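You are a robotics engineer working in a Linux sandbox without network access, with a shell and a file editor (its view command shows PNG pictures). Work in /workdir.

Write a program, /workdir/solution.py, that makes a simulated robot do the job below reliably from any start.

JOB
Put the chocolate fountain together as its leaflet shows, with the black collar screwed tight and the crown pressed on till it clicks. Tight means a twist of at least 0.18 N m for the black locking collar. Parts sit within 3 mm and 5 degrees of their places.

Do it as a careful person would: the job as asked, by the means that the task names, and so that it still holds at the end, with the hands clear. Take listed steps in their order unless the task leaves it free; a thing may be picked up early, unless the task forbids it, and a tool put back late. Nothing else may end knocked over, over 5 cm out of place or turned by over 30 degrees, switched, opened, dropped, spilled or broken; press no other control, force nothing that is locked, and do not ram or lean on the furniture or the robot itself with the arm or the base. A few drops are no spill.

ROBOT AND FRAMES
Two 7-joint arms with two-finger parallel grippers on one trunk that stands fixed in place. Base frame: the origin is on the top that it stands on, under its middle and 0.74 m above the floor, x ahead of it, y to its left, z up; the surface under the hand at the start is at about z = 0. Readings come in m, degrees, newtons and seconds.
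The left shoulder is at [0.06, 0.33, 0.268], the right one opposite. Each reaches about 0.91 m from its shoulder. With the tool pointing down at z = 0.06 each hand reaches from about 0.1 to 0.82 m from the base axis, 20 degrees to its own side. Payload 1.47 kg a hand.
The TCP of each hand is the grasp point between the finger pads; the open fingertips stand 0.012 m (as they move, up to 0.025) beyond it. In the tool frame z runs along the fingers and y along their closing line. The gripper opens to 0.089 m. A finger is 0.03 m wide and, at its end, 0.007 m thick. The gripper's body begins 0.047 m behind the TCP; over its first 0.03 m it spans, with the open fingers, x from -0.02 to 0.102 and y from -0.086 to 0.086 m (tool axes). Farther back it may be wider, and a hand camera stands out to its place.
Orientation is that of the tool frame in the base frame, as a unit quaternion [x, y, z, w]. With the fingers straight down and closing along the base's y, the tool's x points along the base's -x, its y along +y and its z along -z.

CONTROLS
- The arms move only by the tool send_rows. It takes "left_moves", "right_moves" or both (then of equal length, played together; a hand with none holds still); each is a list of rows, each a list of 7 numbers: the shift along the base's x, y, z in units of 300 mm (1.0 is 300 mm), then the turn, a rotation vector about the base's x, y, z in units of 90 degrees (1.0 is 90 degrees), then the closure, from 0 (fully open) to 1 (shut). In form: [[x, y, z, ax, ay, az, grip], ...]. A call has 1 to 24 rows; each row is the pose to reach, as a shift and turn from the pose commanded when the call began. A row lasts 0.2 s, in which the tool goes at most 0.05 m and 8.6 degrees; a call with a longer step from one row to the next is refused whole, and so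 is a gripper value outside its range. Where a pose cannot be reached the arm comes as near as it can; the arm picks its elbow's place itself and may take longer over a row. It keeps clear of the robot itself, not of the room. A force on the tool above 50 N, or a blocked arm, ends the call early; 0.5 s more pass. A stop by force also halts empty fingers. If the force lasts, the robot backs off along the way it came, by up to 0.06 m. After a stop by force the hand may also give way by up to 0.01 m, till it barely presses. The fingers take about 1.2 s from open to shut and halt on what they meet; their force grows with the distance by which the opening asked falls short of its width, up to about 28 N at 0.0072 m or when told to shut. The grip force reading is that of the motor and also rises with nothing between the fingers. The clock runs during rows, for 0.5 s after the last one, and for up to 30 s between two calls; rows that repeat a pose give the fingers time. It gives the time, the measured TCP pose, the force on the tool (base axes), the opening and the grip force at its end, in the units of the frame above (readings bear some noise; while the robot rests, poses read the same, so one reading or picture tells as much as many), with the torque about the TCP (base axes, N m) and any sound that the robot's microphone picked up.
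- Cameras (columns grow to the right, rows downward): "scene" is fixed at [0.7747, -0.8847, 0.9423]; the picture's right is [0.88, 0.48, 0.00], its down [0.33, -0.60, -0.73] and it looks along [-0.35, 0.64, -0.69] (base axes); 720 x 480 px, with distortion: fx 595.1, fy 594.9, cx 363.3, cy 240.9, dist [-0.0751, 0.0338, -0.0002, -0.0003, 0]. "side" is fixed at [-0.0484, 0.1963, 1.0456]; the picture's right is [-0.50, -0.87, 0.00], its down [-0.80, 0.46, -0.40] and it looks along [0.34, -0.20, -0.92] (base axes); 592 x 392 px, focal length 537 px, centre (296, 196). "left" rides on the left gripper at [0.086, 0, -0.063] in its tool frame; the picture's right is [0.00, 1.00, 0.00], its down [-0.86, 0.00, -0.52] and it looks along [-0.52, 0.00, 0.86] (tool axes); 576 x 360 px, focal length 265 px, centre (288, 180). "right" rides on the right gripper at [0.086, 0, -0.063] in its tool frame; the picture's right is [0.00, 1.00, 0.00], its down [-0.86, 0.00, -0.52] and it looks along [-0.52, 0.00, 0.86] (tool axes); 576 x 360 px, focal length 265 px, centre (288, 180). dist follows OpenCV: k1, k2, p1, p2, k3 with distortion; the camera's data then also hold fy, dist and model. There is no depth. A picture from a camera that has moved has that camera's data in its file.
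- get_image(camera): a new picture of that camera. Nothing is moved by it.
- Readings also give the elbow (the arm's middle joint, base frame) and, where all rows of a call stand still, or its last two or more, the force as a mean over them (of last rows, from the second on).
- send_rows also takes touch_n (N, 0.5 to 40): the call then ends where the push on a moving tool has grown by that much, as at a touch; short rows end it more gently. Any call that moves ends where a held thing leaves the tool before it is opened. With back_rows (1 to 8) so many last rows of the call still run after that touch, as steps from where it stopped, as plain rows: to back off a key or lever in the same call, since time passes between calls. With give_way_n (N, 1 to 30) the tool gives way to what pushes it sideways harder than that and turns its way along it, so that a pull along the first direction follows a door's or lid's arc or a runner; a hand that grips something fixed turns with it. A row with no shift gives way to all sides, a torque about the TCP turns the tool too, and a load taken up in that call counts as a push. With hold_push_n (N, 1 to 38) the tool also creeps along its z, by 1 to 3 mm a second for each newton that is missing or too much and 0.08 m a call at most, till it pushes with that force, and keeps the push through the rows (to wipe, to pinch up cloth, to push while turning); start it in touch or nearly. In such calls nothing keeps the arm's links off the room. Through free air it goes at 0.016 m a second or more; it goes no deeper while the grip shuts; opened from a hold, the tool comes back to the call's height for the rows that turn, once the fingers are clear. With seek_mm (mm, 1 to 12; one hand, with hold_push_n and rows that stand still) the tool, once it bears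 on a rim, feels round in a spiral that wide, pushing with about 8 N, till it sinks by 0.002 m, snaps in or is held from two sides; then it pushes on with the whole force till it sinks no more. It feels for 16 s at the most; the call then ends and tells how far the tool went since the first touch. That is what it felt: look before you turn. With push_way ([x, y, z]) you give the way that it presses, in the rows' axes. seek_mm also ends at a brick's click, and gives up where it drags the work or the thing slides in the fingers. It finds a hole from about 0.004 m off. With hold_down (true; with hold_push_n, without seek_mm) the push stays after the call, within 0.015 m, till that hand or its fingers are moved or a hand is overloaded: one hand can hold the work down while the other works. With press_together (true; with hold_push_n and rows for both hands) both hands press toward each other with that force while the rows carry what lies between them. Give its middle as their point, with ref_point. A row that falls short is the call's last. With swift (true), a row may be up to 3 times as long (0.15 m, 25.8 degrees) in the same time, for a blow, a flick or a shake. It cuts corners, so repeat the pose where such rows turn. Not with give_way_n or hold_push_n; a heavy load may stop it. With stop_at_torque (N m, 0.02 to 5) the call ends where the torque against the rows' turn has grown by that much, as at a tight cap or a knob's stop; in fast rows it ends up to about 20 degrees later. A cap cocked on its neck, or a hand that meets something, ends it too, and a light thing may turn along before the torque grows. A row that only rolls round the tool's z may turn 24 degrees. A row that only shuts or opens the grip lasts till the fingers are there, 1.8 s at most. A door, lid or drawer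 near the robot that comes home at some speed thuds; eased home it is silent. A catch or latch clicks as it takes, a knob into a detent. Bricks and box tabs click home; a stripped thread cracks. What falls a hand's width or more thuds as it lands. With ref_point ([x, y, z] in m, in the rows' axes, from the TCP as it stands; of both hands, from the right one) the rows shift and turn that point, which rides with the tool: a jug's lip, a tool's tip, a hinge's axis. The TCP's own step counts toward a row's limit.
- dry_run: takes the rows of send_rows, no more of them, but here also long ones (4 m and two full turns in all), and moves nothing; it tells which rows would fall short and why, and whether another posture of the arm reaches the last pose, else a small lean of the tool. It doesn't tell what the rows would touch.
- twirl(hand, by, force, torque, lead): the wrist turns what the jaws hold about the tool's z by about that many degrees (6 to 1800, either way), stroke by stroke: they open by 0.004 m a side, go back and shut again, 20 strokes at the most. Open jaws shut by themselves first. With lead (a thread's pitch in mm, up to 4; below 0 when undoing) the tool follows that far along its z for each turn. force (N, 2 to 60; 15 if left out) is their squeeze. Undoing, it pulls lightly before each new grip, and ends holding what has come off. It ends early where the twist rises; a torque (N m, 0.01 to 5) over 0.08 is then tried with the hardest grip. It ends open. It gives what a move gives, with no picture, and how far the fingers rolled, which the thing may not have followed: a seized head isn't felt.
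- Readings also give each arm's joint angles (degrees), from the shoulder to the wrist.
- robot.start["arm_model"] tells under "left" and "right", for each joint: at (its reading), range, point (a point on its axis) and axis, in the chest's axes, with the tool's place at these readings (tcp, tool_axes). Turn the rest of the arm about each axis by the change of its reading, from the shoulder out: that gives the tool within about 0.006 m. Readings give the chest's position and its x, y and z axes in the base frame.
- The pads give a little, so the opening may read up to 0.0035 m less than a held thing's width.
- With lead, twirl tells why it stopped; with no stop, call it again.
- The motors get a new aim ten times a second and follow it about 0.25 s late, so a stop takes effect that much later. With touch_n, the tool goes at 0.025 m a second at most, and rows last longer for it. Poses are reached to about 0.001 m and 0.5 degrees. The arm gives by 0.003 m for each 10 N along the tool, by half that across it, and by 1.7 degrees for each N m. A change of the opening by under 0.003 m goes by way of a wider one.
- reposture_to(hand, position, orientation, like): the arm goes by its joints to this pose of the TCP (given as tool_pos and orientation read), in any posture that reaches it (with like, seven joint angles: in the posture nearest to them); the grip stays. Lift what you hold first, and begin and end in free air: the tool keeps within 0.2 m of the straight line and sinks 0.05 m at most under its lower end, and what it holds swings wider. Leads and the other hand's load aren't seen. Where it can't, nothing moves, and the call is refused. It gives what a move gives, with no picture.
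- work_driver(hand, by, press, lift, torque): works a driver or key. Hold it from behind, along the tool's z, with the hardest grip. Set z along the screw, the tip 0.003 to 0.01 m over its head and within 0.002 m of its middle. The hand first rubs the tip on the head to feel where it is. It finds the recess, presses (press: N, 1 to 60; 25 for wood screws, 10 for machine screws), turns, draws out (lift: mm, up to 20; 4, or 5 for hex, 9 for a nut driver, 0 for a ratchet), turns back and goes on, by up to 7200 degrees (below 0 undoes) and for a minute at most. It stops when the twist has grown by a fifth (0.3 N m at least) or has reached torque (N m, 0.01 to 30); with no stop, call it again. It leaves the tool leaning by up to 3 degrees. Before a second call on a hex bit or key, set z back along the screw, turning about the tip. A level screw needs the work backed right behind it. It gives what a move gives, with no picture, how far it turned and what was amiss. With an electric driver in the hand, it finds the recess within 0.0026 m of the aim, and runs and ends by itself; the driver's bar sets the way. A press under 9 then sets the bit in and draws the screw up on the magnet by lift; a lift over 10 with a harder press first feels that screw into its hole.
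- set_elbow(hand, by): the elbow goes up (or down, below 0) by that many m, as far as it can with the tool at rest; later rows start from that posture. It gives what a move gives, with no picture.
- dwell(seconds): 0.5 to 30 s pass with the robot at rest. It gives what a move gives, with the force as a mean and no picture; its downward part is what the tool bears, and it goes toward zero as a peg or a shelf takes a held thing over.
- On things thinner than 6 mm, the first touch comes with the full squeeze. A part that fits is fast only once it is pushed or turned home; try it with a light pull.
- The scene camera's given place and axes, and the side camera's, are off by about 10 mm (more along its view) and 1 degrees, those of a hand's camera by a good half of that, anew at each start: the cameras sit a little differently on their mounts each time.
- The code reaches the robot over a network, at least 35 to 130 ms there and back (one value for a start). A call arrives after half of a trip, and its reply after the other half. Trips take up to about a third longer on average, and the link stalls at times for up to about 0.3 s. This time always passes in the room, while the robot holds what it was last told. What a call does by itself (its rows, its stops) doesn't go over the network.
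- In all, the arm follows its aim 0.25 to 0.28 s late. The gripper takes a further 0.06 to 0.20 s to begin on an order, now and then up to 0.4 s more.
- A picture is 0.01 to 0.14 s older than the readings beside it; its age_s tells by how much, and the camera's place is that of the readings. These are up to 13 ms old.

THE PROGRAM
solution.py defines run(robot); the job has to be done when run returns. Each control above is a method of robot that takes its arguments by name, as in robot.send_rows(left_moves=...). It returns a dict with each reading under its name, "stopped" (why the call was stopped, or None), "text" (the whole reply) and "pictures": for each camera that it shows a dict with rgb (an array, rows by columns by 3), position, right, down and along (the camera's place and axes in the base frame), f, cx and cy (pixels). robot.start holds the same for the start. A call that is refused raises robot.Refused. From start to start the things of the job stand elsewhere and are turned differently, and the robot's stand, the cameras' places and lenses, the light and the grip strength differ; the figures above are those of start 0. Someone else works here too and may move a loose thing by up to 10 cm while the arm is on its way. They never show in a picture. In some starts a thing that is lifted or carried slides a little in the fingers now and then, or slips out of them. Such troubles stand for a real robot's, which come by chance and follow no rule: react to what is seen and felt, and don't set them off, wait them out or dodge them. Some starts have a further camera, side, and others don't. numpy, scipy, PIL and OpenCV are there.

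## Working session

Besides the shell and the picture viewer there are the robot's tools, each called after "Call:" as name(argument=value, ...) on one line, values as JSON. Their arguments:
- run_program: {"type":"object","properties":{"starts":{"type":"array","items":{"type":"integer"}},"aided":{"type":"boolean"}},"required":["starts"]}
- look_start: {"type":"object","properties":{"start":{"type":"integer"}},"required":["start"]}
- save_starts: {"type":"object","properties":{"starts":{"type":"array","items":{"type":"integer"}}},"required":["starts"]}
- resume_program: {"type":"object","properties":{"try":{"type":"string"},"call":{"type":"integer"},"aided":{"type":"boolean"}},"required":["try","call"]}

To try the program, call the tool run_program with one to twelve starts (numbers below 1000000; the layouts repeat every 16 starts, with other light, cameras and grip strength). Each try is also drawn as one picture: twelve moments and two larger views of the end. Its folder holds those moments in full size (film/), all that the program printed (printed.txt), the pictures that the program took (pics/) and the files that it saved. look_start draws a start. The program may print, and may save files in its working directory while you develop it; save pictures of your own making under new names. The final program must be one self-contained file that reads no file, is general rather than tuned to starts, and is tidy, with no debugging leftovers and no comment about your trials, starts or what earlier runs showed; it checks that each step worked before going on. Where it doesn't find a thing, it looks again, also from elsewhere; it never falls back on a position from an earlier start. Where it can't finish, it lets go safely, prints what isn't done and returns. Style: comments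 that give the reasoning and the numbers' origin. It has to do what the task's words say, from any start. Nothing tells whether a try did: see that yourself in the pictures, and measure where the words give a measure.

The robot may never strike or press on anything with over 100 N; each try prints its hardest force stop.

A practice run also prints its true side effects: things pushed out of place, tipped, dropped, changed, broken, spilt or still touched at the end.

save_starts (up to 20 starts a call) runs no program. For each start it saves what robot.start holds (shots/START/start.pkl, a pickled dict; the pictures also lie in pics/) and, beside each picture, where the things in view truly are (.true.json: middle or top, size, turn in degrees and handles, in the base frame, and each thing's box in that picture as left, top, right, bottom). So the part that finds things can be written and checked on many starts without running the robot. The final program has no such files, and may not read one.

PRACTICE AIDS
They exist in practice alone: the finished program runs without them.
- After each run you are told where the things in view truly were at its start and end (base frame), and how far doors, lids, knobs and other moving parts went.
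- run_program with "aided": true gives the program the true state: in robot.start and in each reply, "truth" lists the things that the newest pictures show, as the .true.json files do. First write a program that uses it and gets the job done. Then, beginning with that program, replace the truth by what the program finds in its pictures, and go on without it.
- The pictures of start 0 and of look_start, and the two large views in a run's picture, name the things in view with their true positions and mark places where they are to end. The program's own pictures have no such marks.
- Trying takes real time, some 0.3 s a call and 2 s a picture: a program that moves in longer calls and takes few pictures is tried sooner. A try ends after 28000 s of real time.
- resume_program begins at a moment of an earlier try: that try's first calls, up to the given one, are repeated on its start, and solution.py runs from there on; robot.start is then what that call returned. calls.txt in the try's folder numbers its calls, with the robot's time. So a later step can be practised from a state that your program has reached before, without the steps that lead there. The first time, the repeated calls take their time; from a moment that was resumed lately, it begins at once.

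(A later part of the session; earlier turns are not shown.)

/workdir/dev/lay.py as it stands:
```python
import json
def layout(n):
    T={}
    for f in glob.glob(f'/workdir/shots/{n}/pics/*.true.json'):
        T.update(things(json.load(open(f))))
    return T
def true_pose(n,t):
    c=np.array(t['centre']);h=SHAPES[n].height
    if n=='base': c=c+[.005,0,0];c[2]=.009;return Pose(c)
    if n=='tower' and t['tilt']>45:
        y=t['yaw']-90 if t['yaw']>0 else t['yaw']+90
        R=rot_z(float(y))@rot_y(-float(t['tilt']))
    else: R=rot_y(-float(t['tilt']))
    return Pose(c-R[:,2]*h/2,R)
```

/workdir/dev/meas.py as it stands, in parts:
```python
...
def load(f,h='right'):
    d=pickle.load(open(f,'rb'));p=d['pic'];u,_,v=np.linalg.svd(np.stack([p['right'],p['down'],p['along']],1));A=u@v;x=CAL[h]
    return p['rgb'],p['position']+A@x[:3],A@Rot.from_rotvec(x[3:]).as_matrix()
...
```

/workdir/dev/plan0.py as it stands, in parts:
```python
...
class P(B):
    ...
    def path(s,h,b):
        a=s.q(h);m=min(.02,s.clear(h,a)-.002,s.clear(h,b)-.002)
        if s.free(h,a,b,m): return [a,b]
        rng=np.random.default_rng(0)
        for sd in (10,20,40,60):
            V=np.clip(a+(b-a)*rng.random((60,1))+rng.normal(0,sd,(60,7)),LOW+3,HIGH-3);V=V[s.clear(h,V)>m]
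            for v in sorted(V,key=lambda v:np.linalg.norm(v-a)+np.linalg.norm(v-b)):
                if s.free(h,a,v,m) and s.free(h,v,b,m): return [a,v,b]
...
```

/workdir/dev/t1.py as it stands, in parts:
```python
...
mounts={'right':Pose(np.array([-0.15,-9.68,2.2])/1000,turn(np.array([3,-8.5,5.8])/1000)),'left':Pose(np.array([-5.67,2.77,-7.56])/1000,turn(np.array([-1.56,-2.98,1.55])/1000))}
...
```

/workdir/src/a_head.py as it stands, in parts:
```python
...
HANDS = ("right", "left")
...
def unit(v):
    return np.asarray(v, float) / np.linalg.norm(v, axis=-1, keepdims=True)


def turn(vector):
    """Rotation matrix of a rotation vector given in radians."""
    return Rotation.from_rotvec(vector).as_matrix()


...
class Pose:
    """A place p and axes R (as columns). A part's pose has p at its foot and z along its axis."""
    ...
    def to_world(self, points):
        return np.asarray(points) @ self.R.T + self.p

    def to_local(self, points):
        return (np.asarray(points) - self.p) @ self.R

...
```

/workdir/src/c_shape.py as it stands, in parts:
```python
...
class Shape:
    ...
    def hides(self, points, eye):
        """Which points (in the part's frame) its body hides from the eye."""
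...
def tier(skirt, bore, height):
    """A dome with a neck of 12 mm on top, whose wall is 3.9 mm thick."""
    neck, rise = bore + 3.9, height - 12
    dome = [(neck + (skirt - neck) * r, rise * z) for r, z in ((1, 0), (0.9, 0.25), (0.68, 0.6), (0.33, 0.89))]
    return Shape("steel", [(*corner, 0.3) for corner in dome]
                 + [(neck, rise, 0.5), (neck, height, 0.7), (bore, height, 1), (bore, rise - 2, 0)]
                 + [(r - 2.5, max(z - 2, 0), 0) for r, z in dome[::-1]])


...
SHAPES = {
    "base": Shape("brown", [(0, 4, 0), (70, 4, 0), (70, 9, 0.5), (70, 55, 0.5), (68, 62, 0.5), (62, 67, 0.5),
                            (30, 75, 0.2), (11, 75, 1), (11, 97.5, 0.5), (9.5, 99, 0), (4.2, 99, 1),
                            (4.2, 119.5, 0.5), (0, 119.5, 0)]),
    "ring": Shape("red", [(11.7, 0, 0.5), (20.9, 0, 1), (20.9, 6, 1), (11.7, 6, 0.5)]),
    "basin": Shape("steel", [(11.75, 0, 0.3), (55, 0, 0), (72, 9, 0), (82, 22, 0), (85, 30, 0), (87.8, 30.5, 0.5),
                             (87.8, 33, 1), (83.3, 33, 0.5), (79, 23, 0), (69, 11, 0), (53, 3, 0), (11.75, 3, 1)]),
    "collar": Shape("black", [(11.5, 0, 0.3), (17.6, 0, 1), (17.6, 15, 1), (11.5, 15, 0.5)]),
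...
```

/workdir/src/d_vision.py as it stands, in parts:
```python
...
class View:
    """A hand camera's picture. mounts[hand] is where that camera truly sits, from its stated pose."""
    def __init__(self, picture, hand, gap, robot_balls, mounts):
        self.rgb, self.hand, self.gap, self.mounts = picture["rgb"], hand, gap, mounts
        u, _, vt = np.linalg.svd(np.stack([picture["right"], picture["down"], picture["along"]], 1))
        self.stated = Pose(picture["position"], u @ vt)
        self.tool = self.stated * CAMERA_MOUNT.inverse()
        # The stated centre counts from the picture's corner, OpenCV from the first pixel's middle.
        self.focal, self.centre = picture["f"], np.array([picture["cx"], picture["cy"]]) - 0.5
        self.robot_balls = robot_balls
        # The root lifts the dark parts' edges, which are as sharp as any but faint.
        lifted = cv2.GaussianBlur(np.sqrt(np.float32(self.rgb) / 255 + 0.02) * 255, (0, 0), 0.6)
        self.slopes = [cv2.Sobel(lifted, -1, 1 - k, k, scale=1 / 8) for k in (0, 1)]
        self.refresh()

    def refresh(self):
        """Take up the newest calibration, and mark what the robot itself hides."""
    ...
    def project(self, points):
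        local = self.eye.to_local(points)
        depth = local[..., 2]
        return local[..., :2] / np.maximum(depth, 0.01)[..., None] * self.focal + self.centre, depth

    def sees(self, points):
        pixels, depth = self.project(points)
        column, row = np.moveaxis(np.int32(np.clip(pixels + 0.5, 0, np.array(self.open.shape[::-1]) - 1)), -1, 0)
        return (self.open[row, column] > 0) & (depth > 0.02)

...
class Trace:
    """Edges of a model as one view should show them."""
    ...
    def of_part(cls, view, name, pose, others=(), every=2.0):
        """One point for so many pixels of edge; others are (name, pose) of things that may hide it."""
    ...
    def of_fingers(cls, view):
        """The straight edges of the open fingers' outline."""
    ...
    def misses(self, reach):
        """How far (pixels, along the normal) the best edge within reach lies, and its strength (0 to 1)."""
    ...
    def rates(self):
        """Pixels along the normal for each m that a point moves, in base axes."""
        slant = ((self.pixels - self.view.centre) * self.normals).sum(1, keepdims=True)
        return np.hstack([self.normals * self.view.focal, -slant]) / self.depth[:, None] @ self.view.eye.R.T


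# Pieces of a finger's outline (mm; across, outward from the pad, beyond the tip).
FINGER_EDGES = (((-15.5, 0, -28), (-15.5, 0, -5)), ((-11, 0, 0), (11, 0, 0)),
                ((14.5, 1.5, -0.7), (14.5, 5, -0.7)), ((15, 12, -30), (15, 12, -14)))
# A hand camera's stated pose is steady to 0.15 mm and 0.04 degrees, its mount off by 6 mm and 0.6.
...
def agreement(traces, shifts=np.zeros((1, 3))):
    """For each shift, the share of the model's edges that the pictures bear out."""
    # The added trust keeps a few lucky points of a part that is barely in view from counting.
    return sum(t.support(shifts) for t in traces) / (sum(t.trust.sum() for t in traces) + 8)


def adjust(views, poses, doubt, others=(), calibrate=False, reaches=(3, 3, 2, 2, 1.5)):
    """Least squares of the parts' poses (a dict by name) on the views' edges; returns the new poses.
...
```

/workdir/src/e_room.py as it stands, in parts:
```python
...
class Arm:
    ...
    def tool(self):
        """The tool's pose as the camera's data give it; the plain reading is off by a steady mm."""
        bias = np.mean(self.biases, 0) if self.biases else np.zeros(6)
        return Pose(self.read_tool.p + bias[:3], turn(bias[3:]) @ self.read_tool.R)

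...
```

```bash
cd /workdir; cat > dev/d1.py <<'E'
import sys;sys.path.insert(0,'/workdir/dev');from util import *
exec(src(*os.environ.get('SRC','abcde')));exec(open('/workdir/dev/x0.py').read().split('PARK=')[0]);exec(open('/workdir/dev/lay.py').read())
import time
def data(n,run='015'):
    D=pickle.load(open(glob.glob(f'/workdir/runs/{run}_start{n}/views.pkl')[0],'rb'));mounts={h:Pose() for h in HANDS};V=[]
    for d in D:
        p=dict(d['pic']);p['rgb']=cv2.imdecode(p['rgb'],1);v=View(p,d['hand'],d['gap'],d['balls'],mounts);v.tag=d['tag'];v.truth=d['truth'];v.read=Pose(*d['read']);V.append(v)
    return V,D[-1]['truth'],mounts
def sheet(I,cols,f='/workdir/dev/v.png'):
    I=list(I)
    while len(I)%cols: I.append(I[0]*0)
    cv2.imwrite(f,np.vstack([np.hstack(I[i:i+cols]) for i in range(0,len(I),cols)]))
def draw(v,traces,box=None,k=3,gam=.7,centre=None):
    im=cv2.resize(v.rgb[:,:,::-1],None,fx=k,fy=k,interpolation=cv2.INTER_CUBIC);im=np.uint8(255*(im/255)**gam)
    P=np.concatenate([t.pixels for t in traces]+[np.zeros((0,2))])
    for u in (P+.5)*k-.5: cv2.circle(im,tuple(np.int32(u*8)),6,(0,255,0),-1,cv2.LINE_AA,3)
    if box:
        c=(P.max(0)+P.min(0))/2 if centre is None else np.array(centre)
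        c=np.int32(np.clip(c*k,[box[0]//2,box[1]//2],[576*k-box[0]//2,360*k-box[1]//2]));im=im[c[1]-box[1]//2:c[1]+box[1]//2,c[0]-box[0]//2:c[0]+box[0]//2]
    return np.ascontiguousarray(im)
E
python3 - <<'E'
exec(open('/workdir/dev/d1.py').read())
V,T,m=data(1);I=[v.rgb[:,:,::-1] for v in V if v.tag=='survey']
for n in (4,7,11): V,T,m=data(n);I.append(V[1+6*(n==7)].rgb[:,:,::-1])
sheet(I,3)
print([ (round(v.focal,2),v.centre) for n in (0,1,2,3) for v in data(n)[0][::6]])
E
```

```text
[(264.7, array([287.5, 179.5])), (264.7, array([287.5, 179.5])), (264.7, array([287.5, 179.5])), (264.7, array([287.5, 179.5])), (264.7, array([287.5, 179.5])), (264.7, array([287.5, 179.5])), (264.7, array([287.5, 179.5])), (264.7, array([287.5, 179.5]))]
```

View /workdir/dev/v.png

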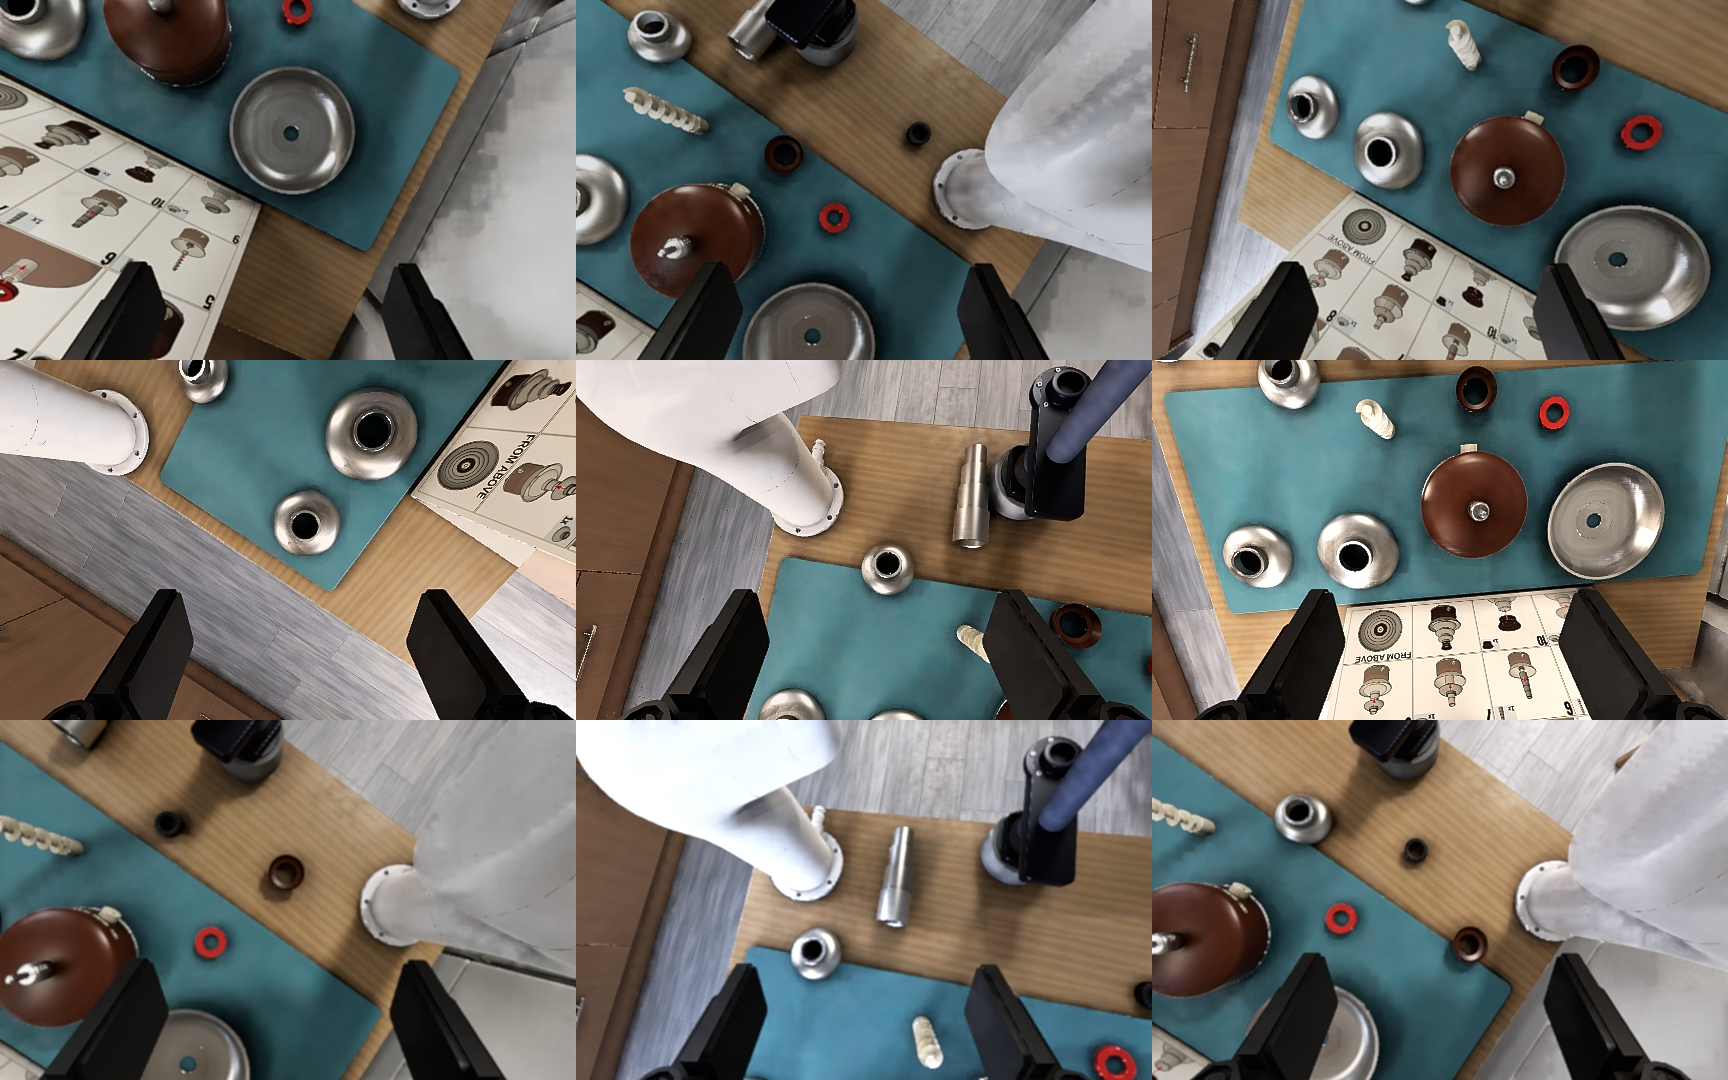

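```bash
cd /workdir; cat > dev/d2.py <<'E'
exec(open('/workdir/dev/d1.py').read())
Tf=Trace.of_fingers;Trace.of_fingers=classmethod(lambda c,v:c(v,np.zeros((0,3)),np.zeros((0,3)),np.zeros(0)))
def exact(T):
    b=np.array([*T['board']['centre'][:2],0]);P={}
    for n,o in (('base',(.01,0,.009)),('ring',(-.105,.125,.016)),('basin',(.055,.2,.009)),('large tier',(.075,-.175,.009)),('medium tier',(.07,-.328,.009))):
        if np.hypot(*(np.array(T[n]['centre'])-b-o)[:2])<.01: P[n]=Pose(b+o)
    return P
if __name__=='__main__':
  M={}
  for n in range(12):
    V,T,m=data(n);P=exact(T)
    for h in HANDS:
        vs=[v for v in V if v.hand==h]
        Q=adjust(vs,P,np.diag([1e-6]*6)[:,:1],calibrate=True,reaches=(9,7,5,4))
        Q=adjust(vs,P,np.diag([.0002]*6)[:,:2],calibrate=True,reaches=(3,2,1.5,1.5))
        sc=[agreement([Trace.of_part(v,k,p) for v in vs])[0] for k,p in Q.items()]
        print(n,h,m[h].p*1000,Rotation.from_matrix(m[h].R).as_rotvec()*1000,np.array(sc),np.round(np.array([Q[k].p-P[k].p for k in P])[:,:2].ravel()*1000,1))
    M[n]={h:(m[h].p,m[h].R) for h in HANDS}
  pickle.dump(M,open('/workdir/dev/mounts.pkl','wb'))
E
time python3 dev/d2.py
```

```text
0 right [-1.95 -4.63  0.05] [ 9.29 -2.46  1.86] [0.47 0.73 0.59 0.64 0.65] [ 0.2 -0.   0.1  0.1 -0.1  0.1 -0.  -0.  -0.   0. ]
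0 left [-6.91  1.25 -6.59] [-5.83 -1.89  6.02] [0.74 0.85 0.8  0.77 0.73] [ 0.2  0.1 -0.2  0.  -0.4 -0.  -0.   0.2 -0.   0. ]
1 right [-4.15  5.44  3.47] [ 6.81 -3.38 -0.25] [0.67 0.83 0.88 0.76 0.75] [ 0.1  0.2 -0.1 -0.1 -0.3 -0.4 -0.2 -0.3 -0.2  0.1]
1 left [ 4.93 -6.3   2.43] [ 1.38  5.67 -9.85] [0.72 0.82 0.83 0.73 0.67] [ 0.2  0.   0.2 -0.1  0.1 -0.3  0.   0.1 -0.   0.1]
2 right [-3.9  -2.94 -7.4 ] [-8.21 -9.54  3.51] [0.71 0.86 0.84 0.76] [ 0.3  0.2  0.  -0.1 -0.1 -0.2 -0.1 -0. ]
2 left [-2.   -5.36 -4.32] [ 8.89  4.39 -3.47] [0.7  0.82 0.72 0.77] [ 0.1 -0.1  0.  -0.3  0.1 -0.1 -0.1  0.2]
3 right [-0.65  1.62 -1.03] [ 2.85  3.21 13.99] [0.69 0.85 0.85 0.8  0.75] [-0.  -0.   0.1 -0.2  0.1 -0.4  0.1 -0.1  0.   0.2]
3 left [ 0.35 -2.64 -3.15] [ 7.76  5.59 -8.91] [0.73 0.83 0.82 0.74 0.68] [ 0.2  0.1  0.2  0.2  0.1 -0.  -0.   0.4  0.   0.1]
4 right [5.25 2.84 0.73] [ 4.13 -9.69 -3.5 ] [0.67 0.82 0.8  0.77 0.75] [ 0.3  0.2 -0.  -0.2 -0.2 -0.5 -0.2 -0.2 -0.1  0.1]
4 left [2.8  4.44 7.22] [14.77 -0.45 -3.42] [0.7  0.82 0.81 0.72 0.67] [ 0.3  0.2  0.2  0.1 -0.3 -0.3 -0.1  0.2 -0.   0.1]
5 right [-5.59  1.57  0.31] [ 3.95 -2.37 -2.69] [0.69 0.81 0.79 0.7  0.74] [-0.1 -0.1  0.  -0.  -0.  -0.3  0.1  0.  -0.1  0.1]
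5 left [ 2.65 -2.58 -3.85] [10.24 -4.46 -0.82] [0.71 0.84 0.83 0.71 0.68] [ 0.2  0.   0.2  0.2 -0.2  0.1 -0.   0.3 -0.1  0. ]
6 right [-1.6   1.93 -9.38] [-7.87  0.13 -5.51] [0.7  0.82 0.81 0.76 0.73] [ 0.1  0.2  0.1 -0.   0.  -0.2  0.  -0.   0.   0. ]
6 left [ 0.76 -5.2  -4.48] [6.62 2.58 7.45] [0.68 0.8  0.75 0.68 0.68] [ 0.2 -0.1 -0.   0.1 -0.1 -0.2 -0.2 -0.  -0.   0.1]
7 right [ 0.22 -1.85 -4.82] [ 6.83 -5.42 -2.03] [0.68 0.78 0.81 0.68 0.63] [ 0.  -0.   0.  -0.  -0.2 -0.3 -0.1  0.  -0.1  0. ]
7 left [-4.47 -4.62 -6.65] [ 2.65 -0.13 -3.87] [0.68 0.77 0.74 0.7  0.68] [-0.  -0.1 -0.  -0.   0.2  0.   0.   0.2  0.   0. ]
8 right [ 0.02  0.73 -5.86] [-4.95 -6.48  7.01] [0.74 0.83 0.87 0.76 0.75] [ 0.3  0.1 -0.1 -0.1 -0.3 -0.4 -0.2 -0.  -0.1  0.1]
8 left [-0.05 -4.01 -2.36] [ 5.66  0.74 -3.27] [0.7  0.82 0.85 0.73 0.71] [ 0.1  0.1  0.2 -0.1  0.  -0.4  0.1  0.1  0.   0.1]
9 right [-1.53 -0.1  -3.72] [-5.46 -1.07 -8.49] [0.71 0.84 0.83 0.78 0.74] [-0.   0.1  0.1 -0.1 -0.  -0.2 -0.   0.2 -0.   0.1]
9 left [7.59 1.17 0.67] [12.99 -3.76 -5.97] [0.69 0.85 0.85 0.76 0.74] [ 0.2  0.1  0.  -0.2 -0.3 -0.6 -0.1  0.   0.   0.1]
10 right [ 1.84 -4.08  6.91] [ -7.58   1.99 -10.45] [0.63 0.82 0.82 0.7  0.72] [ 0.   0.3 -0.1 -0.3  0.  -0.5  0.  -0.1 -0.  -0. ]
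10 left [-0.5   3.01  4.64] [-3.85  6.15  2.54] [0.71 0.81 0.77 0.75 0.71] [ 0.2  0.3 -0.   0.  -0.1 -0.4 -0.1  0.   0.   0.1]
11 right [-3.72 -3.46 -6.85] [ 5.07  7.9  -0.13] [0.7  0.84 0.82 0.75 0.72] [ 0.1 -0.   0.1 -0.3 -0.  -0.6 -0.1  0.1 -0.   0.1]
11 left [-0.01  3.86  0.14] [-0.3  -7.26  1.02] [0.7  0.83 0.81 0.73 0.65] [ 0.1  0.2  0.2  0.3 -0.1 -0.  -0.   0.1 -0.   0.1]
real	0m28.738s
user	0m46.594s
sys	0m0.324s
```

```bash
cd /workdir; cat >> dev/d1.py <<'E'
def exact(T):
    b=np.array([*T['board']['centre'][:2],0]);P={}
    for n,o in (('base',(.01,0,.009)),('ring',(-.105,.125,.016)),('basin',(.055,.2,.009)),('large tier',(.075,-.175,.009)),('medium tier',(.07,-.328,.009)),('auger',(-.1,-.11,.009))):
        if np.hypot(*(np.array(T[n]['centre'])-b-o)[:2])<.01: P[n]=Pose(b+o)
    return P
def cdata(n):
    V,T,m=data(n);M=pickle.load(open('/workdir/dev/mounts.pkl','rb'))[n]
    for h in HANDS: m[h]=Pose(*M[h])
    for v in V: v.refresh()
    return V,T,m
E
python3 - <<'E'
exec(open('/workdir/dev/d1.py').read())
I=[]
for n,i in ((1,8),(8,2),(3,9)):
    V,T,m=cdata(n);v=V[i];I.append(draw(v,[Trace.of_fingers(v)],(1728,420),3,.5,(288,300)))
sheet(I,1)
for n in range(12):
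    V,T,m=data(n)
    for h in HANDS:
        vs=[v for v in V if v.hand==h];print(n,h,np.array([v.gap for v in vs])*1000,np.mean([v.tool.p-v.read.p for v in vs],0)*1000,np.std([v.tool.p-v.read.p for v in vs],0)*1000,np.mean([Rotation.from_matrix(v.tool.R@v.read.R.T).as_rotvec() for v in vs],0)*1000) if n<4 else 0
E
```

```text
0 right [88.8 88.8 88.8 88.8 88.8 88.8] [ 0.43 -0.19  0.14] [0.14 0.13 0.13] [-0.34  0.07  1.87]
0 left [88.6 88.6 88.6 88.6 88.6 88.6] [-0.6   0.26 -0.89] [0.24 0.26 0.56] [0.43 2.25 1.76]
1 right [88.8 88.8 88.8 88.8 88.8 88.8] [-0.72 -0.29  0.15] [0.29 0.21 0.21] [ 0.2   0.37 -0.49]
1 left [88.9 88.9 88.9 88.9 88.9 88.9] [ 0.79  0.04 -1.35] [0.19 0.15 0.11] [-0.99  1.1  -0.04]
2 right [88.9 88.9 88.9 88.9 88.9 88.9] [-0.14  0.47  0.16] [0.28 0.25 0.15] [-0.35 -0.72  0.77]
2 left [88.7 88.7 88.7 88.7 88.7 88.7] [-0.27 -0.73 -1.12] [0.17 0.1  0.16] [-0.15  0.52  0.34]
3 right [88.7 88.7 88.7 88.7 88.7 88.7] [ 0.08 -0.33  0.23] [0.36 0.42 0.19] [ 1.01 -2.16 -0.58]
3 left [89.1 89.1 89.1 89.1 89.1 89.1] [ 0.44  0.56 -0.77] [0.17 0.18 0.32] [ 1.19 -1.39 -0.74]
```

View /workdir/dev/v.png

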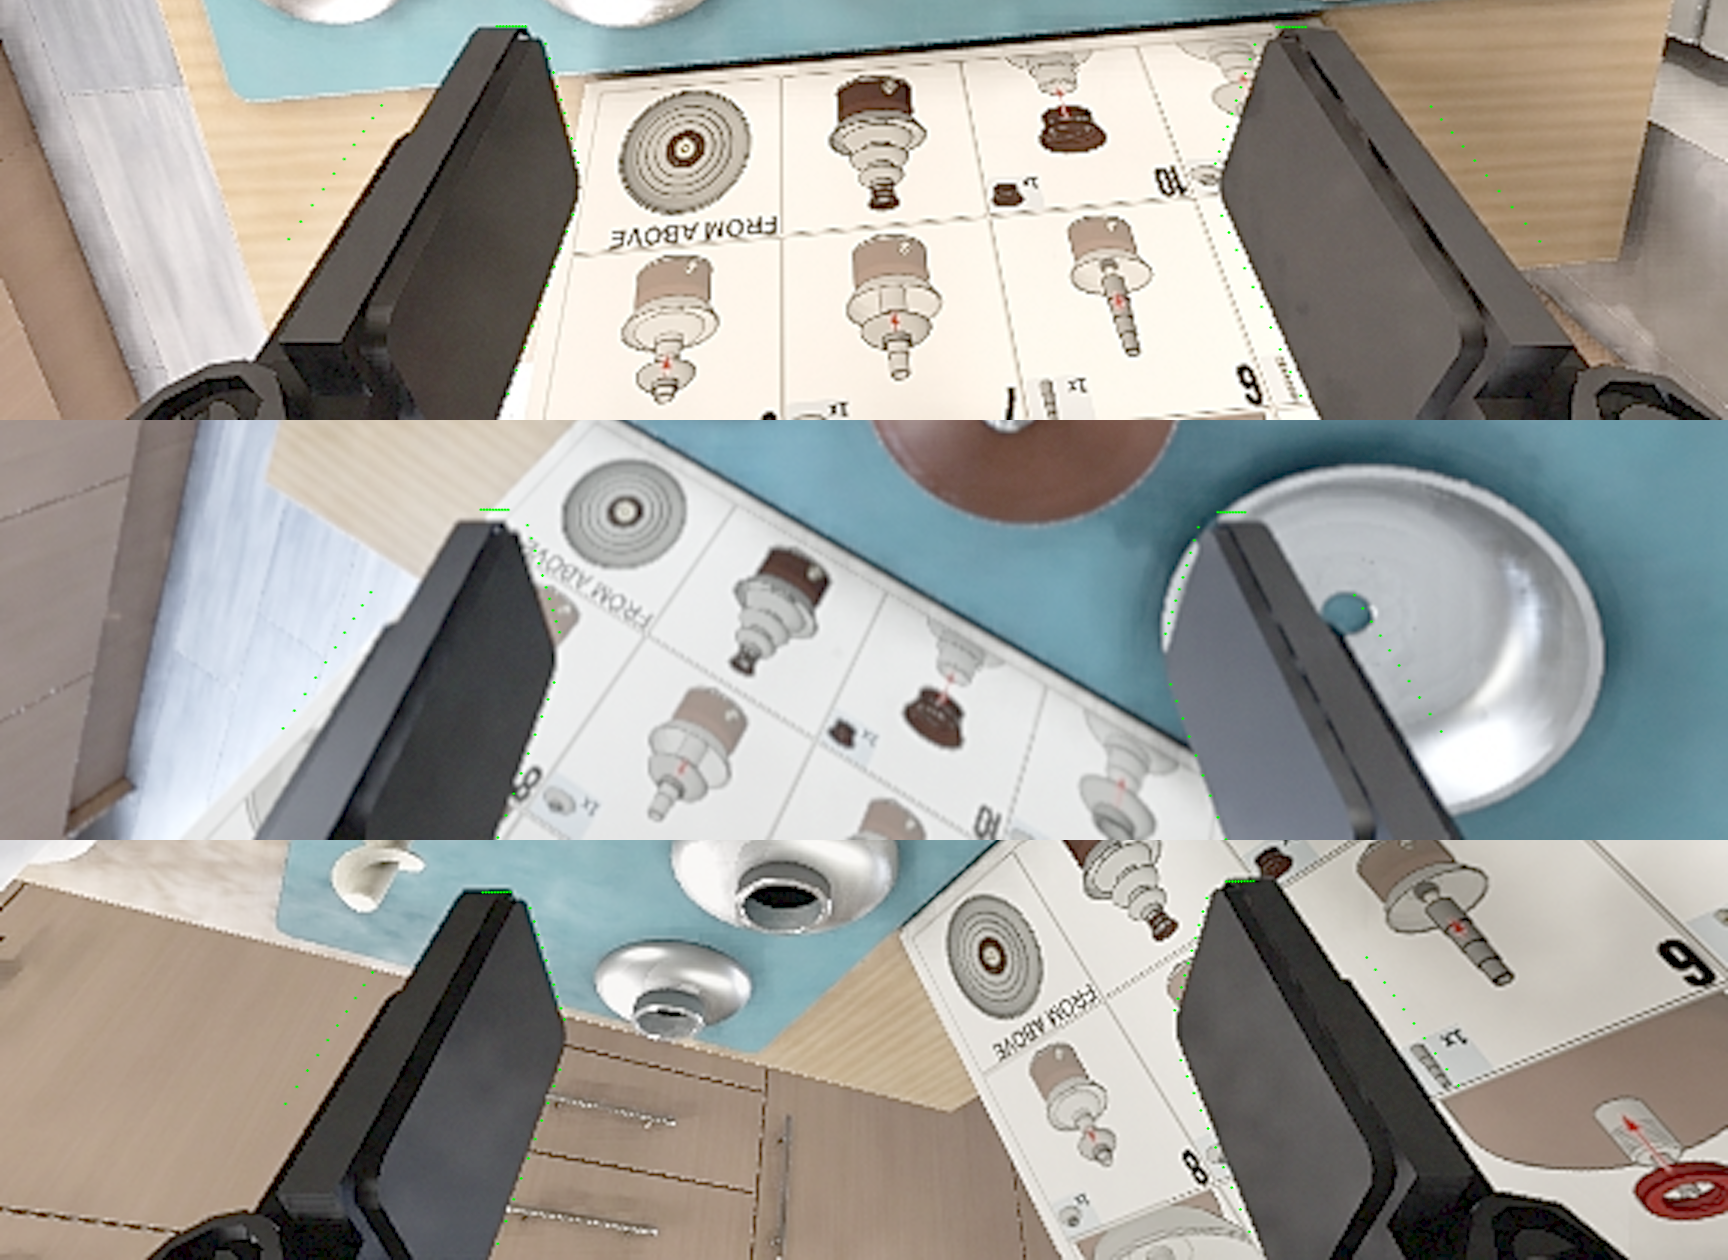

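```bash
cd /workdir; python3 - <<'E'
s=open('src/d_vision.py').read()
s=s.replace('''        # The root lifts the dark parts' edges, which are as sharp as any but faint.
        lifted = cv2.GaussianBlur(np.sqrt(np.float32(self.rgb) / 255 + 0.02) * 255, (0, 0), 0.6)
        self.slopes = [cv2.Sobel(lifted, -1, 1 - k, k, scale=1 / 8) for k in (0, 1)]
''','''        # Dividing by the brightness round about lifts the dark parts' edges, which are sharp but faint.
        smooth = cv2.GaussianBlur(np.float32(self.rgb), (0, 0), 0.6)
        light = np.sqrt(cv2.GaussianBlur(smooth.mean(2), (0, 0), 4) / 64 + 0.08)[..., None]
        self.slopes = [cv2.Sobel(smooth, -1, 1 - k, k, scale=1 / 8) / light for k in (0, 1)]
''')
s=s.replace('''FINGER_EDGES = (((-15.5, 0, -28), (-15.5, 0, -5)), ((-11, 0, 0), (11, 0, 0)),
                ((14.5, 1.5, -0.7), (14.5, 5, -0.7)), ((15, 12, -30), (15, 12, -14)))''','''FINGER_EDGES = (((-15.5, 0, -28), (-15.5, 0, -5)), ((-11, 0, 0), (11, 0, 0)), ((14.5, 3, -0.7), (14.5, 7, -0.7)),
                ((15, 7.8, -11), (15, 7.8, -3)), ((15, 9, -30), (15, 9, -16)))''')
open('src/d_vision.py','w').write(s)
E
cat > dev/d3.py <<'E'
exec(open('/workdir/dev/d1.py').read())
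DD={n:cdata(n) for n in range(12)}
DD[0][2]['right']=Pose(np.array([-0.15,-9.68,2.2])/1000,turn(np.array([3,-8.5,5.8])/1000))
for v in DD[0][0]: v.refresh()
def fingers(reach):
    global FINGER_EDGES
    E=np.array(FINGER_EDGES,float);out=[]
    M=[];
    for V,T,m in DD.values():
        for v in V:
            t=Trace.of_fingers(v);miss,st=t.misses(reach);r=t.rates()@v.tool.R
            side=np.repeat([1,-1],len(miss)//2);d=np.where(np.tile(np.repeat(np.arange(len(E)),10),2)==2,r[:,2],r[:,1]*side)
            M.append(np.where(st>.6,miss/d*1000,np.nan).reshape(2,len(E),10))
    M=np.array(M);med=np.nanmedian(M,(0,1));print('finger sd',np.nanmedian(np.abs(M-med),(0,1,3)))
    for i in range(len(E)):
        c=np.polyfit(np.linspace(0,1,10),med[i],1);E[i,0,2 if i==2 else 1]+=c[1];E[i,1,2 if i==2 else 1]+=c.sum()
    FINGER_EDGES=E
def cal(reaches):
    S=[]
    for n,(V,T,m) in DD.items():
        P=exact(T);P.pop('auger')
        for h in HANDS:
            vs=[v for v in V if v.hand==h]
            Q=adjust(vs,P,np.diag([.0001]*6)[:,:2],calibrate=True,reaches=reaches);S.append(np.r_[m[h].p*1000,Rotation.from_matrix(m[h].R).as_rotvec()*1000])
    print('mount mean',np.mean(S,0),'sd',np.std(S,0))
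def shapes(names,reach=2,items=None):
    for name in names:
        sh=SHAPES[name];acc={}
        for v,p,others in items(name):
            t=Trace.of_part(v,name,p,others)
            if not len(t.points): continue
            miss,st=t.misses(reach);L=p.to_local(t.points);r=t.rates()@p.R;rad=unit(L*[1,1,0]+1e-12)
            rim=np.hypot(np.hypot(L[:,0],L[:,1])-sh.section[t.index,0],L[:,2]-sh.section[t.index,1])<1e-6
            J=np.c_[(r*rad).sum(1),r[:,2]]/1000
            for i,k in set(zip(t.index,rim)):
                s=(t.index==i)&(rim==k);acc.setdefault((i,k),[]).append(np.c_[J[s] if k else np.c_[J[s]@sh.normals[i],0*miss[s]],miss[s],st[s]])
        print(name)
        for (i,k),a in sorted(acc.items()):
            a=np.vstack(a);x=np.zeros(2)
            for _ in range(6):
                e=a[:,2]-a[:,:2]@x;w=a[:,3]**2/(1+(e/.5)**2);x=np.linalg.solve(a[:,:2].T@(a[:,:2]*w[:,None])+np.eye(2),a[:,:2].T@(w*a[:,2]))
            print('  ',sh.section[i]*1000,'rim ' if k else 'line',sh.trust[i],'n',len(a),'d',x,'strength %.2f mad %.2f'%(a[:,3].mean(),np.median(np.abs(e))))
def items(name):
    for V,T,m in DD.values():
        P=exact(T)
        if name in P:
            for v in V: yield v,P[name],[it for it in P.items() if it[0]!=name]
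if __name__=='__main__':
    fingers(6);cal((6,4,3,2));fingers(3);cal((2,2));fingers(2);print(np.round(FINGER_EDGES,1).tolist())
    pickle.dump({n:{h:(m[h].p,m[h].R) for h in HANDS} for n,(V,T,m) in DD.items()},open('/workdir/dev/mounts.pkl','wb'))
    shapes(['base','basin','ring','large tier','medium tier','auger'],items=items)
E
time python3 dev/d3.py
```

```text
finger sd [0.39 0.48 0.91 0.42 0.46]
mount mean [-0.09 -1.13 -1.86  2.44 -1.83 -1.15] sd [3.34 4.19 4.81 6.01 5.48 6.12]
finger sd [0.08 0.08 0.07 0.09 0.2 ]
mount mean [-0.09 -1.14 -1.86  2.43 -1.87 -1.12] sd [3.35 4.21 4.82 6.01 5.5  6.11]
finger sd [0.07 0.07 0.05 0.08 0.21]
[[[-15.5, 0.4, -28.0], [-15.5, 0.4, -5.0]], [[-11.0, 0.8, 0.0], [11.0, 0.7, 0.0]], [[14.5, 3.0, -1.1], [14.5, 7.0, -1.1]], [[15.0, 7.3, -11.0], [15.0, 7.3, -3.0]], [[15.0, 8.8, -30.0], [15.0, 7.9, -16.0]]]
base
   [70.  9.] line 0.5 n 4437 d [-0.12  0.  ] strength 0.78 mad 0.82
   [70. 55.] line 0.5 n 792 d [0.93 0.  ] strength 0.85 mad 0.50
   [70. 55.] rim  0.5 n 3425 d [-0.7   4.29] strength 0.84 mad 0.50
   [68. 62.] line 0.5 n 32 d [0.43 0.  ] strength 0.28 mad 2.00
   [68. 62.] rim  0.5 n 9819 d [0.54 1.76] strength 0.73 mad 0.52
   [62. 67.] rim  0.5 n 55 d [0.65 0.81] strength 0.27 mad 1.43
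   [11. 75.] line 1.0 n 2238 d [0.17 0.  ] strength 0.78 mad 0.54
   [11.  97.5] line 0.5 n 20 d [0.64 0.  ] strength 0.74 mad 0.63
   [11.  97.5] rim  0.5 n 1555 d [0.1 0.7] strength 0.88 mad 0.47
   [ 4.2 99. ] line 1.0 n 1988 d [-0.66  0.  ] strength 0.76 mad 0.60
   [  4.2 119.5] rim  0.5 n 1801 d [-0.57 -0.9 ] strength 0.81 mad 0.62
basin
   [11.75  0.  ] rim  0.3 n 1213 d [-0.28  1.3 ] strength 0.87 mad 0.40
   [87.8 30.5] line 0.5 n 146 d [0.44 0.  ] strength 0.90 mad 0.32
   [87.8 30.5] rim  0.5 n 5130 d [0.45 1.08] strength 0.91 mad 0.36
   [87.8 33. ] rim  1.0 n 14514 d [ 0.58 -0.81] strength 0.87 mad 0.39
   [83.3 33. ] rim  0.5 n 13835 d [ 0.36 -0.98] strength 0.77 mad 0.42
   [11.75  3.  ] rim  1.0 n 2306 d [-0.36 -1.06] strength 0.86 mad 0.35
ring
   [11.7  0. ] rim  0.5 n 1576 d [0.28 1.03] strength 0.75 mad 0.75
   [20.9  0. ] line 1.0 n 444 d [0.25 0.  ] strength 0.87 mad 0.35
   [20.9  0. ] rim  1.0 n 2314 d [0.13 2.73] strength 0.76 mad 0.58
   [20.9  6. ] rim  1.0 n 5027 d [ 0.21 -1.39] strength 0.87 mad 0.40
   [11.7  6. ] rim  0.5 n 3107 d [-0.06 -1.15] strength 0.88 mad 0.40
large tier
   [63.  0.] line 0.3 n 312 d [1.57 0.  ] strength 0.68 mad 0.54
   [63.  0.] rim  0.3 n 10957 d [ 0.21 -0.46] strength 0.69 mad 0.81
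   [59.23  4.75] line 0.3 n 192 d [1.96 0.  ] strength 0.74 mad 0.53
   [59.23  4.75] rim  0.3 n 1509 d [0.76 1.73] strength 0.68 mad 0.61
   [50.94 11.4 ] rim  0.3 n 267 d [0.96 1.24] strength 0.75 mad 0.63
   [25.3 19. ] line 0.5 n 894 d [-0.05  0.  ] strength 0.72 mad 0.75
   [25.3 31. ] rim  0.7 n 5553 d [ 0.11 -0.49] strength 0.76 mad 0.60
   [21.4 31. ] rim  1.0 n 4756 d [-0.54 -0.03] strength 0.92 mad 0.42
medium tier
   [51.5  0. ] line 0.3 n 193 d [1.02 0.  ] strength 0.81 mad 0.40
   [51.5  0. ] rim  0.3 n 4445 d [ 0.2  -0.34] strength 0.75 mad 0.58
   [48.62  4.5 ] line 0.3 n 263 d [1.64 0.  ] strength 0.76 mad 0.54
   [48.62  4.5 ] rim  0.3 n 602 d [0.82 1.22] strength 0.77 mad 0.57
   [42.28 10.8 ] rim  0.3 n 382 d [0.83 1.3 ] strength 0.75 mad 0.45
   [22.7 18. ] line 0.5 n 450 d [0.33 0.  ] strength 0.71 mad 0.65
   [22.7 30. ] rim  0.7 n 2698 d [ 0.39 -0.11] strength 0.76 mad 0.64
   [18.8 30. ] rim  1.0 n 2276 d [-0.45 -0.3 ] strength 0.90 mad 0.40
auger
   [12.  0.] line 1.0 n 1943 d [0.04 0.  ] strength 0.82 mad 0.40
   [12.  0.] rim  1.0 n 1847 d [-0.16 -0.04] strength 0.76 mad 0.39
   [12. 21.] rim  0.7 n 3392 d [0.36 0.34] strength 0.71 mad 0.70
   [ 4.8 21. ] line 0.7 n 8703 d [-0.01  0.  ] strength 0.51 mad 1.00
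   [  4.8 128. ] rim  1.0 n 1637 d [ 0.06 -0.45] strength 0.71 mad 0.59
real	0m59.550s
user	0m51.984s
sys	0m29.377s
```

```bash
cd /workdir; cat > dev/d4.py <<'E'
exec(open('/workdir/dev/d1.py').read())
for n in (1,3,4,7,8):
    V,T,m=cdata(n);P=exact(T)
    for h in HANDS:
        A=[];B=[];R2=[]
        for v in V:
            if v.hand!=h: continue
            for name in ('basin','ring','large tier','medium tier'):
                t=Trace.of_part(v,name,P[name],[it for it in P.items() if it[0]!=name])
                if len(t.points)<40: continue
                miss,st=t.misses(2);J=np.c_[t.normals,np.eye(20)[t.index]];x=np.zeros(22)
                if np.linalg.eigvalsh(t.normals.T@t.normals/len(miss))[0]<.3: continue
                for _ in range(5):
                    e=miss-J@x;w=t.trust*st**2/(1+(e/.5)**2);x=np.linalg.solve(J.T@(J*w[:,None])+np.eye(22)*.5,J.T@(w*miss))
                c=(t.pixels.mean(0)-v.centre)/v.focal;A.append(np.r_[c,x[:2],t.depth.mean()]);R2.append(np.median(np.abs(e)))
        A=np.array(A);u,w,d=A[:,0],A[:,1],A[:,4];o=0*u;r2=u*u+w*w
        Jx=np.c_[1+u*u,u*w,-w,1/d,o,u/d,u,u*r2,o+1,o];Jy=np.c_[u*w,1+w*w,u,o,1/d,w/d,w,w*r2,o,o+1];J=np.vstack([Jx,Jy]);y=np.r_[A[:,2],A[:,3]]
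        out=[]
        for k in (6,7,8,10):
            x=np.linalg.lstsq(J[:,:k],y,rcond=None)[0];out.append(np.sqrt(((y-J[:,:k]@x)**2).sum()/(len(y)-k)))
            if k==8: fk=x[6:]
        print(n,h,len(A),'shift rms %.2f'%np.sqrt((y**2).mean()),np.array(out),'f,k',fk,'shape mad %.2f'%np.median(R2))
E
python3 dev/d4.py
```

```text
1 right 17 shift rms 0.44 [0.43 0.43 0.44 0.46] f,k [ 0.6  -0.51] shape mad 0.30
1 left 19 shift rms 0.58 [0.41 0.4  0.39 0.39] f,k [-2.    0.94] shape mad 0.33
3 right 15 shift rms 0.41 [0.42 0.39 0.4  0.39] f,k [-1.81 -0.3 ] shape mad 0.28
3 left 15 shift rms 0.62 [0.58 0.55 0.55 0.56] f,k [-2.92 -1.19] shape mad 0.26
4 right 17 shift rms 0.48 [0.5  0.48 0.48 0.48] f,k [-1.56 -0.7 ] shape mad 0.26
4 left 17 shift rms 0.49 [0.35 0.34 0.35 0.35] f,k [-1.21 -0.12] shape mad 0.27
7 right 17 shift rms 0.59 [0.44 0.45 0.46 0.47] f,k [ 0.89 -0.07] shape mad 0.33
7 left 16 shift rms 0.60 [0.46 0.46 0.43 0.41] f,k [-0.49  2.37] shape mad 0.38
8 right 13 shift rms 0.36 [0.4  0.39 0.39 0.37] f,k [-1.2   2.12] shape mad 0.34
8 left 16 shift rms 0.65 [0.46 0.46 0.47 0.47] f,k [-1.09  0.55] shape mad 0.36
```

```bash
cd /workdir; python3 - <<'E'
s=open('src/d_vision.py').read()
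s=s.replace('''FINGER_EDGES = (((-15.5, 0, -28), (-15.5, 0, -5)), ((-11, 0, 0), (11, 0, 0)), ((14.5, 3, -0.7), (14.5, 7, -0.7)),
                ((15, 7.8, -11), (15, 7.8, -3)), ((15, 9, -30), (15, 9, -16)))''','''FINGER_EDGES = (((-15.5, 0.4, -28), (-15.5, 0.4, -5)), ((-11, 0.75, 0), (11, 0.75, 0)),
                ((14.5, 3, -1.1), (14.5, 7, -1.1)), ((15, 7.3, -11), (15, 7.3, -3)))''')
open('src/d_vision.py','w').write(s)
s=open('src/c_shape.py').read()
s=s.replace('''[(0, 4, 0), (70, 4, 0), (70, 9, 0.5), (70, 55, 0.5), (68, 62, 0.5), (62, 67, 0.5),
                            (30, 75, 0.2), (11, 75, 1), (11, 97.5, 0.5), (9.5, 99, 0), (4.2, 99, 1),
                            (4.2, 119.5, 0.5), (0, 119.5, 0)]''','''[(0, 4, 0), (70, 4, 0), (70, 9, 0.3), (70, 58, 0.5), (68.3, 64, 0.5), (62, 68, 0.5),
                            (30, 75, 0.2), (11.1, 75, 1), (11.1, 98, 0.5), (9.5, 99, 0), (3.7, 99, 1),
                            (3.7, 119, 0.5), (0, 119, 0)]''')
s=s.replace('''[(11.75, 0, 0.3), (55, 0, 0), (72, 9, 0), (82, 22, 0), (85, 30, 0), (87.8, 30.5, 0.5),
                             (87.8, 33, 1), (83.3, 33, 0.5), (79, 23, 0), (69, 11, 0), (53, 3, 0), (11.75, 3, 1)]''','''[(11.6, 0, 0.3), (55, 0, 0), (72, 9, 0), (82, 22, 0), (85, 30, 0), (88.1, 31, 0.7),
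                             (88.1, 32.6, 1), (83.6, 32.6, 0.5), (79, 23, 0), (69, 11, 0), (53, 3, 0), (11.6, 3, 1)]''')
s=s.replace("((1, 0), (0.9, 0.25), (0.68, 0.6), (0.33, 0.89))","((1, 0), (0.93, 0.32), (0.71, 0.66), (0.35, 0.92))")
open('src/c_shape.py','w').write(s)
E
cat > dev/d5.py <<'E'
exec(open('/workdir/dev/d1.py').read())
import matplotlib;matplotlib.use('Agg');import matplotlib.pyplot as plt
from collections import defaultdict
C=defaultdict(list);rng=np.random.default_rng(0)
for n in range(12):
    V,T,m=cdata(n);P={k:true_pose(k,t) for k,t in T.items() if k in SHAPES};b=np.array(T['board']['centre'][:2])
    for v in V:
        im=cv2.GaussianBlur(np.float32(v.rgb),(0,0),1)+4
        def col(X,skip=None):
            k=v.sees(X)
            for o,p in P.items(): k[k]=~SHAPES[o].hides(p.to_local(X[k]),p.to_local(v.eye.p))
            u=np.int32(v.project(X[k])[0]+.5);return np.log(im[u[:,1],u[:,0]])
        B=col(np.c_[b+rng.uniform(-1,1,(400,2))*[.15,.38],np.full(400,.009)])
        ref=np.median(B,0);C['ref'].append(ref[None]);C['board'].append(B-ref)
        C['wood'].append(col(np.c_[rng.uniform([.08,-.22],[b[0]-.175,.22],(200,2)),np.zeros(200)])-ref)
        for k,p in P.items():
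            sh=SHAPES[k];i=rng.choice(len(sh.section),100,p=(lambda w:w/w.sum())(np.linalg.norm(sh.flanks,axis=1)*(sh.section[:,0]+sh.flanks[:,0]/2)));rz=sh.section[i]+rng.uniform(.15,.85,(100,1))*sh.flanks[i];a=rng.uniform(0,7,100)
            X=p.to_world(np.c_[rz[:,0]*np.cos(a),rz[:,0]*np.sin(a),rz[:,1]]);N=np.c_[sh.normals[i,0]*np.cos(a),sh.normals[i,0]*np.sin(a),sh.normals[i,1]]@p.R.T
            C[k if sh.colour!='steel' or k=='tower' else 'steel'].append(col(X[(unit(v.eye.p-X)*N).sum(1)>.4])-ref)
f,ax=plt.subplots(1,3,figsize=(17,7))
for k,c in C.items():
    c=np.vstack(c);c=c[rng.permutation(len(c))[:700]];a=ax[2] if k=='ref' else ax[0]
    a.plot(c[:,0]-c[:,1],c[:,2]-c[:,1],'.',ms=3,label=k,color='k' if k=='collar' else None)
    if k!='ref': ax[1].plot(c[:,0]-c[:,2],c.mean(1),'.',ms=3,color='k' if k=='collar' else None)
    else: print(np.percentile(np.exp(c),[0,10,50,90,100],axis=0))
ax[0].legend(markerscale=5);plt.tight_layout();plt.savefig('/workdir/dev/v.png',dpi=90)
E
python3 dev/d5.py
```

```text
Traceback (most recent call last):
  File "/workdir/dev/d5.py", line 2, in <module>
    import matplotlib;matplotlib.use('Agg');import matplotlib.pyplot as plt
    ^^^^^^^^^^^^^^^^^
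ModuleNotFoundError: No module named 'matplotlib'
```

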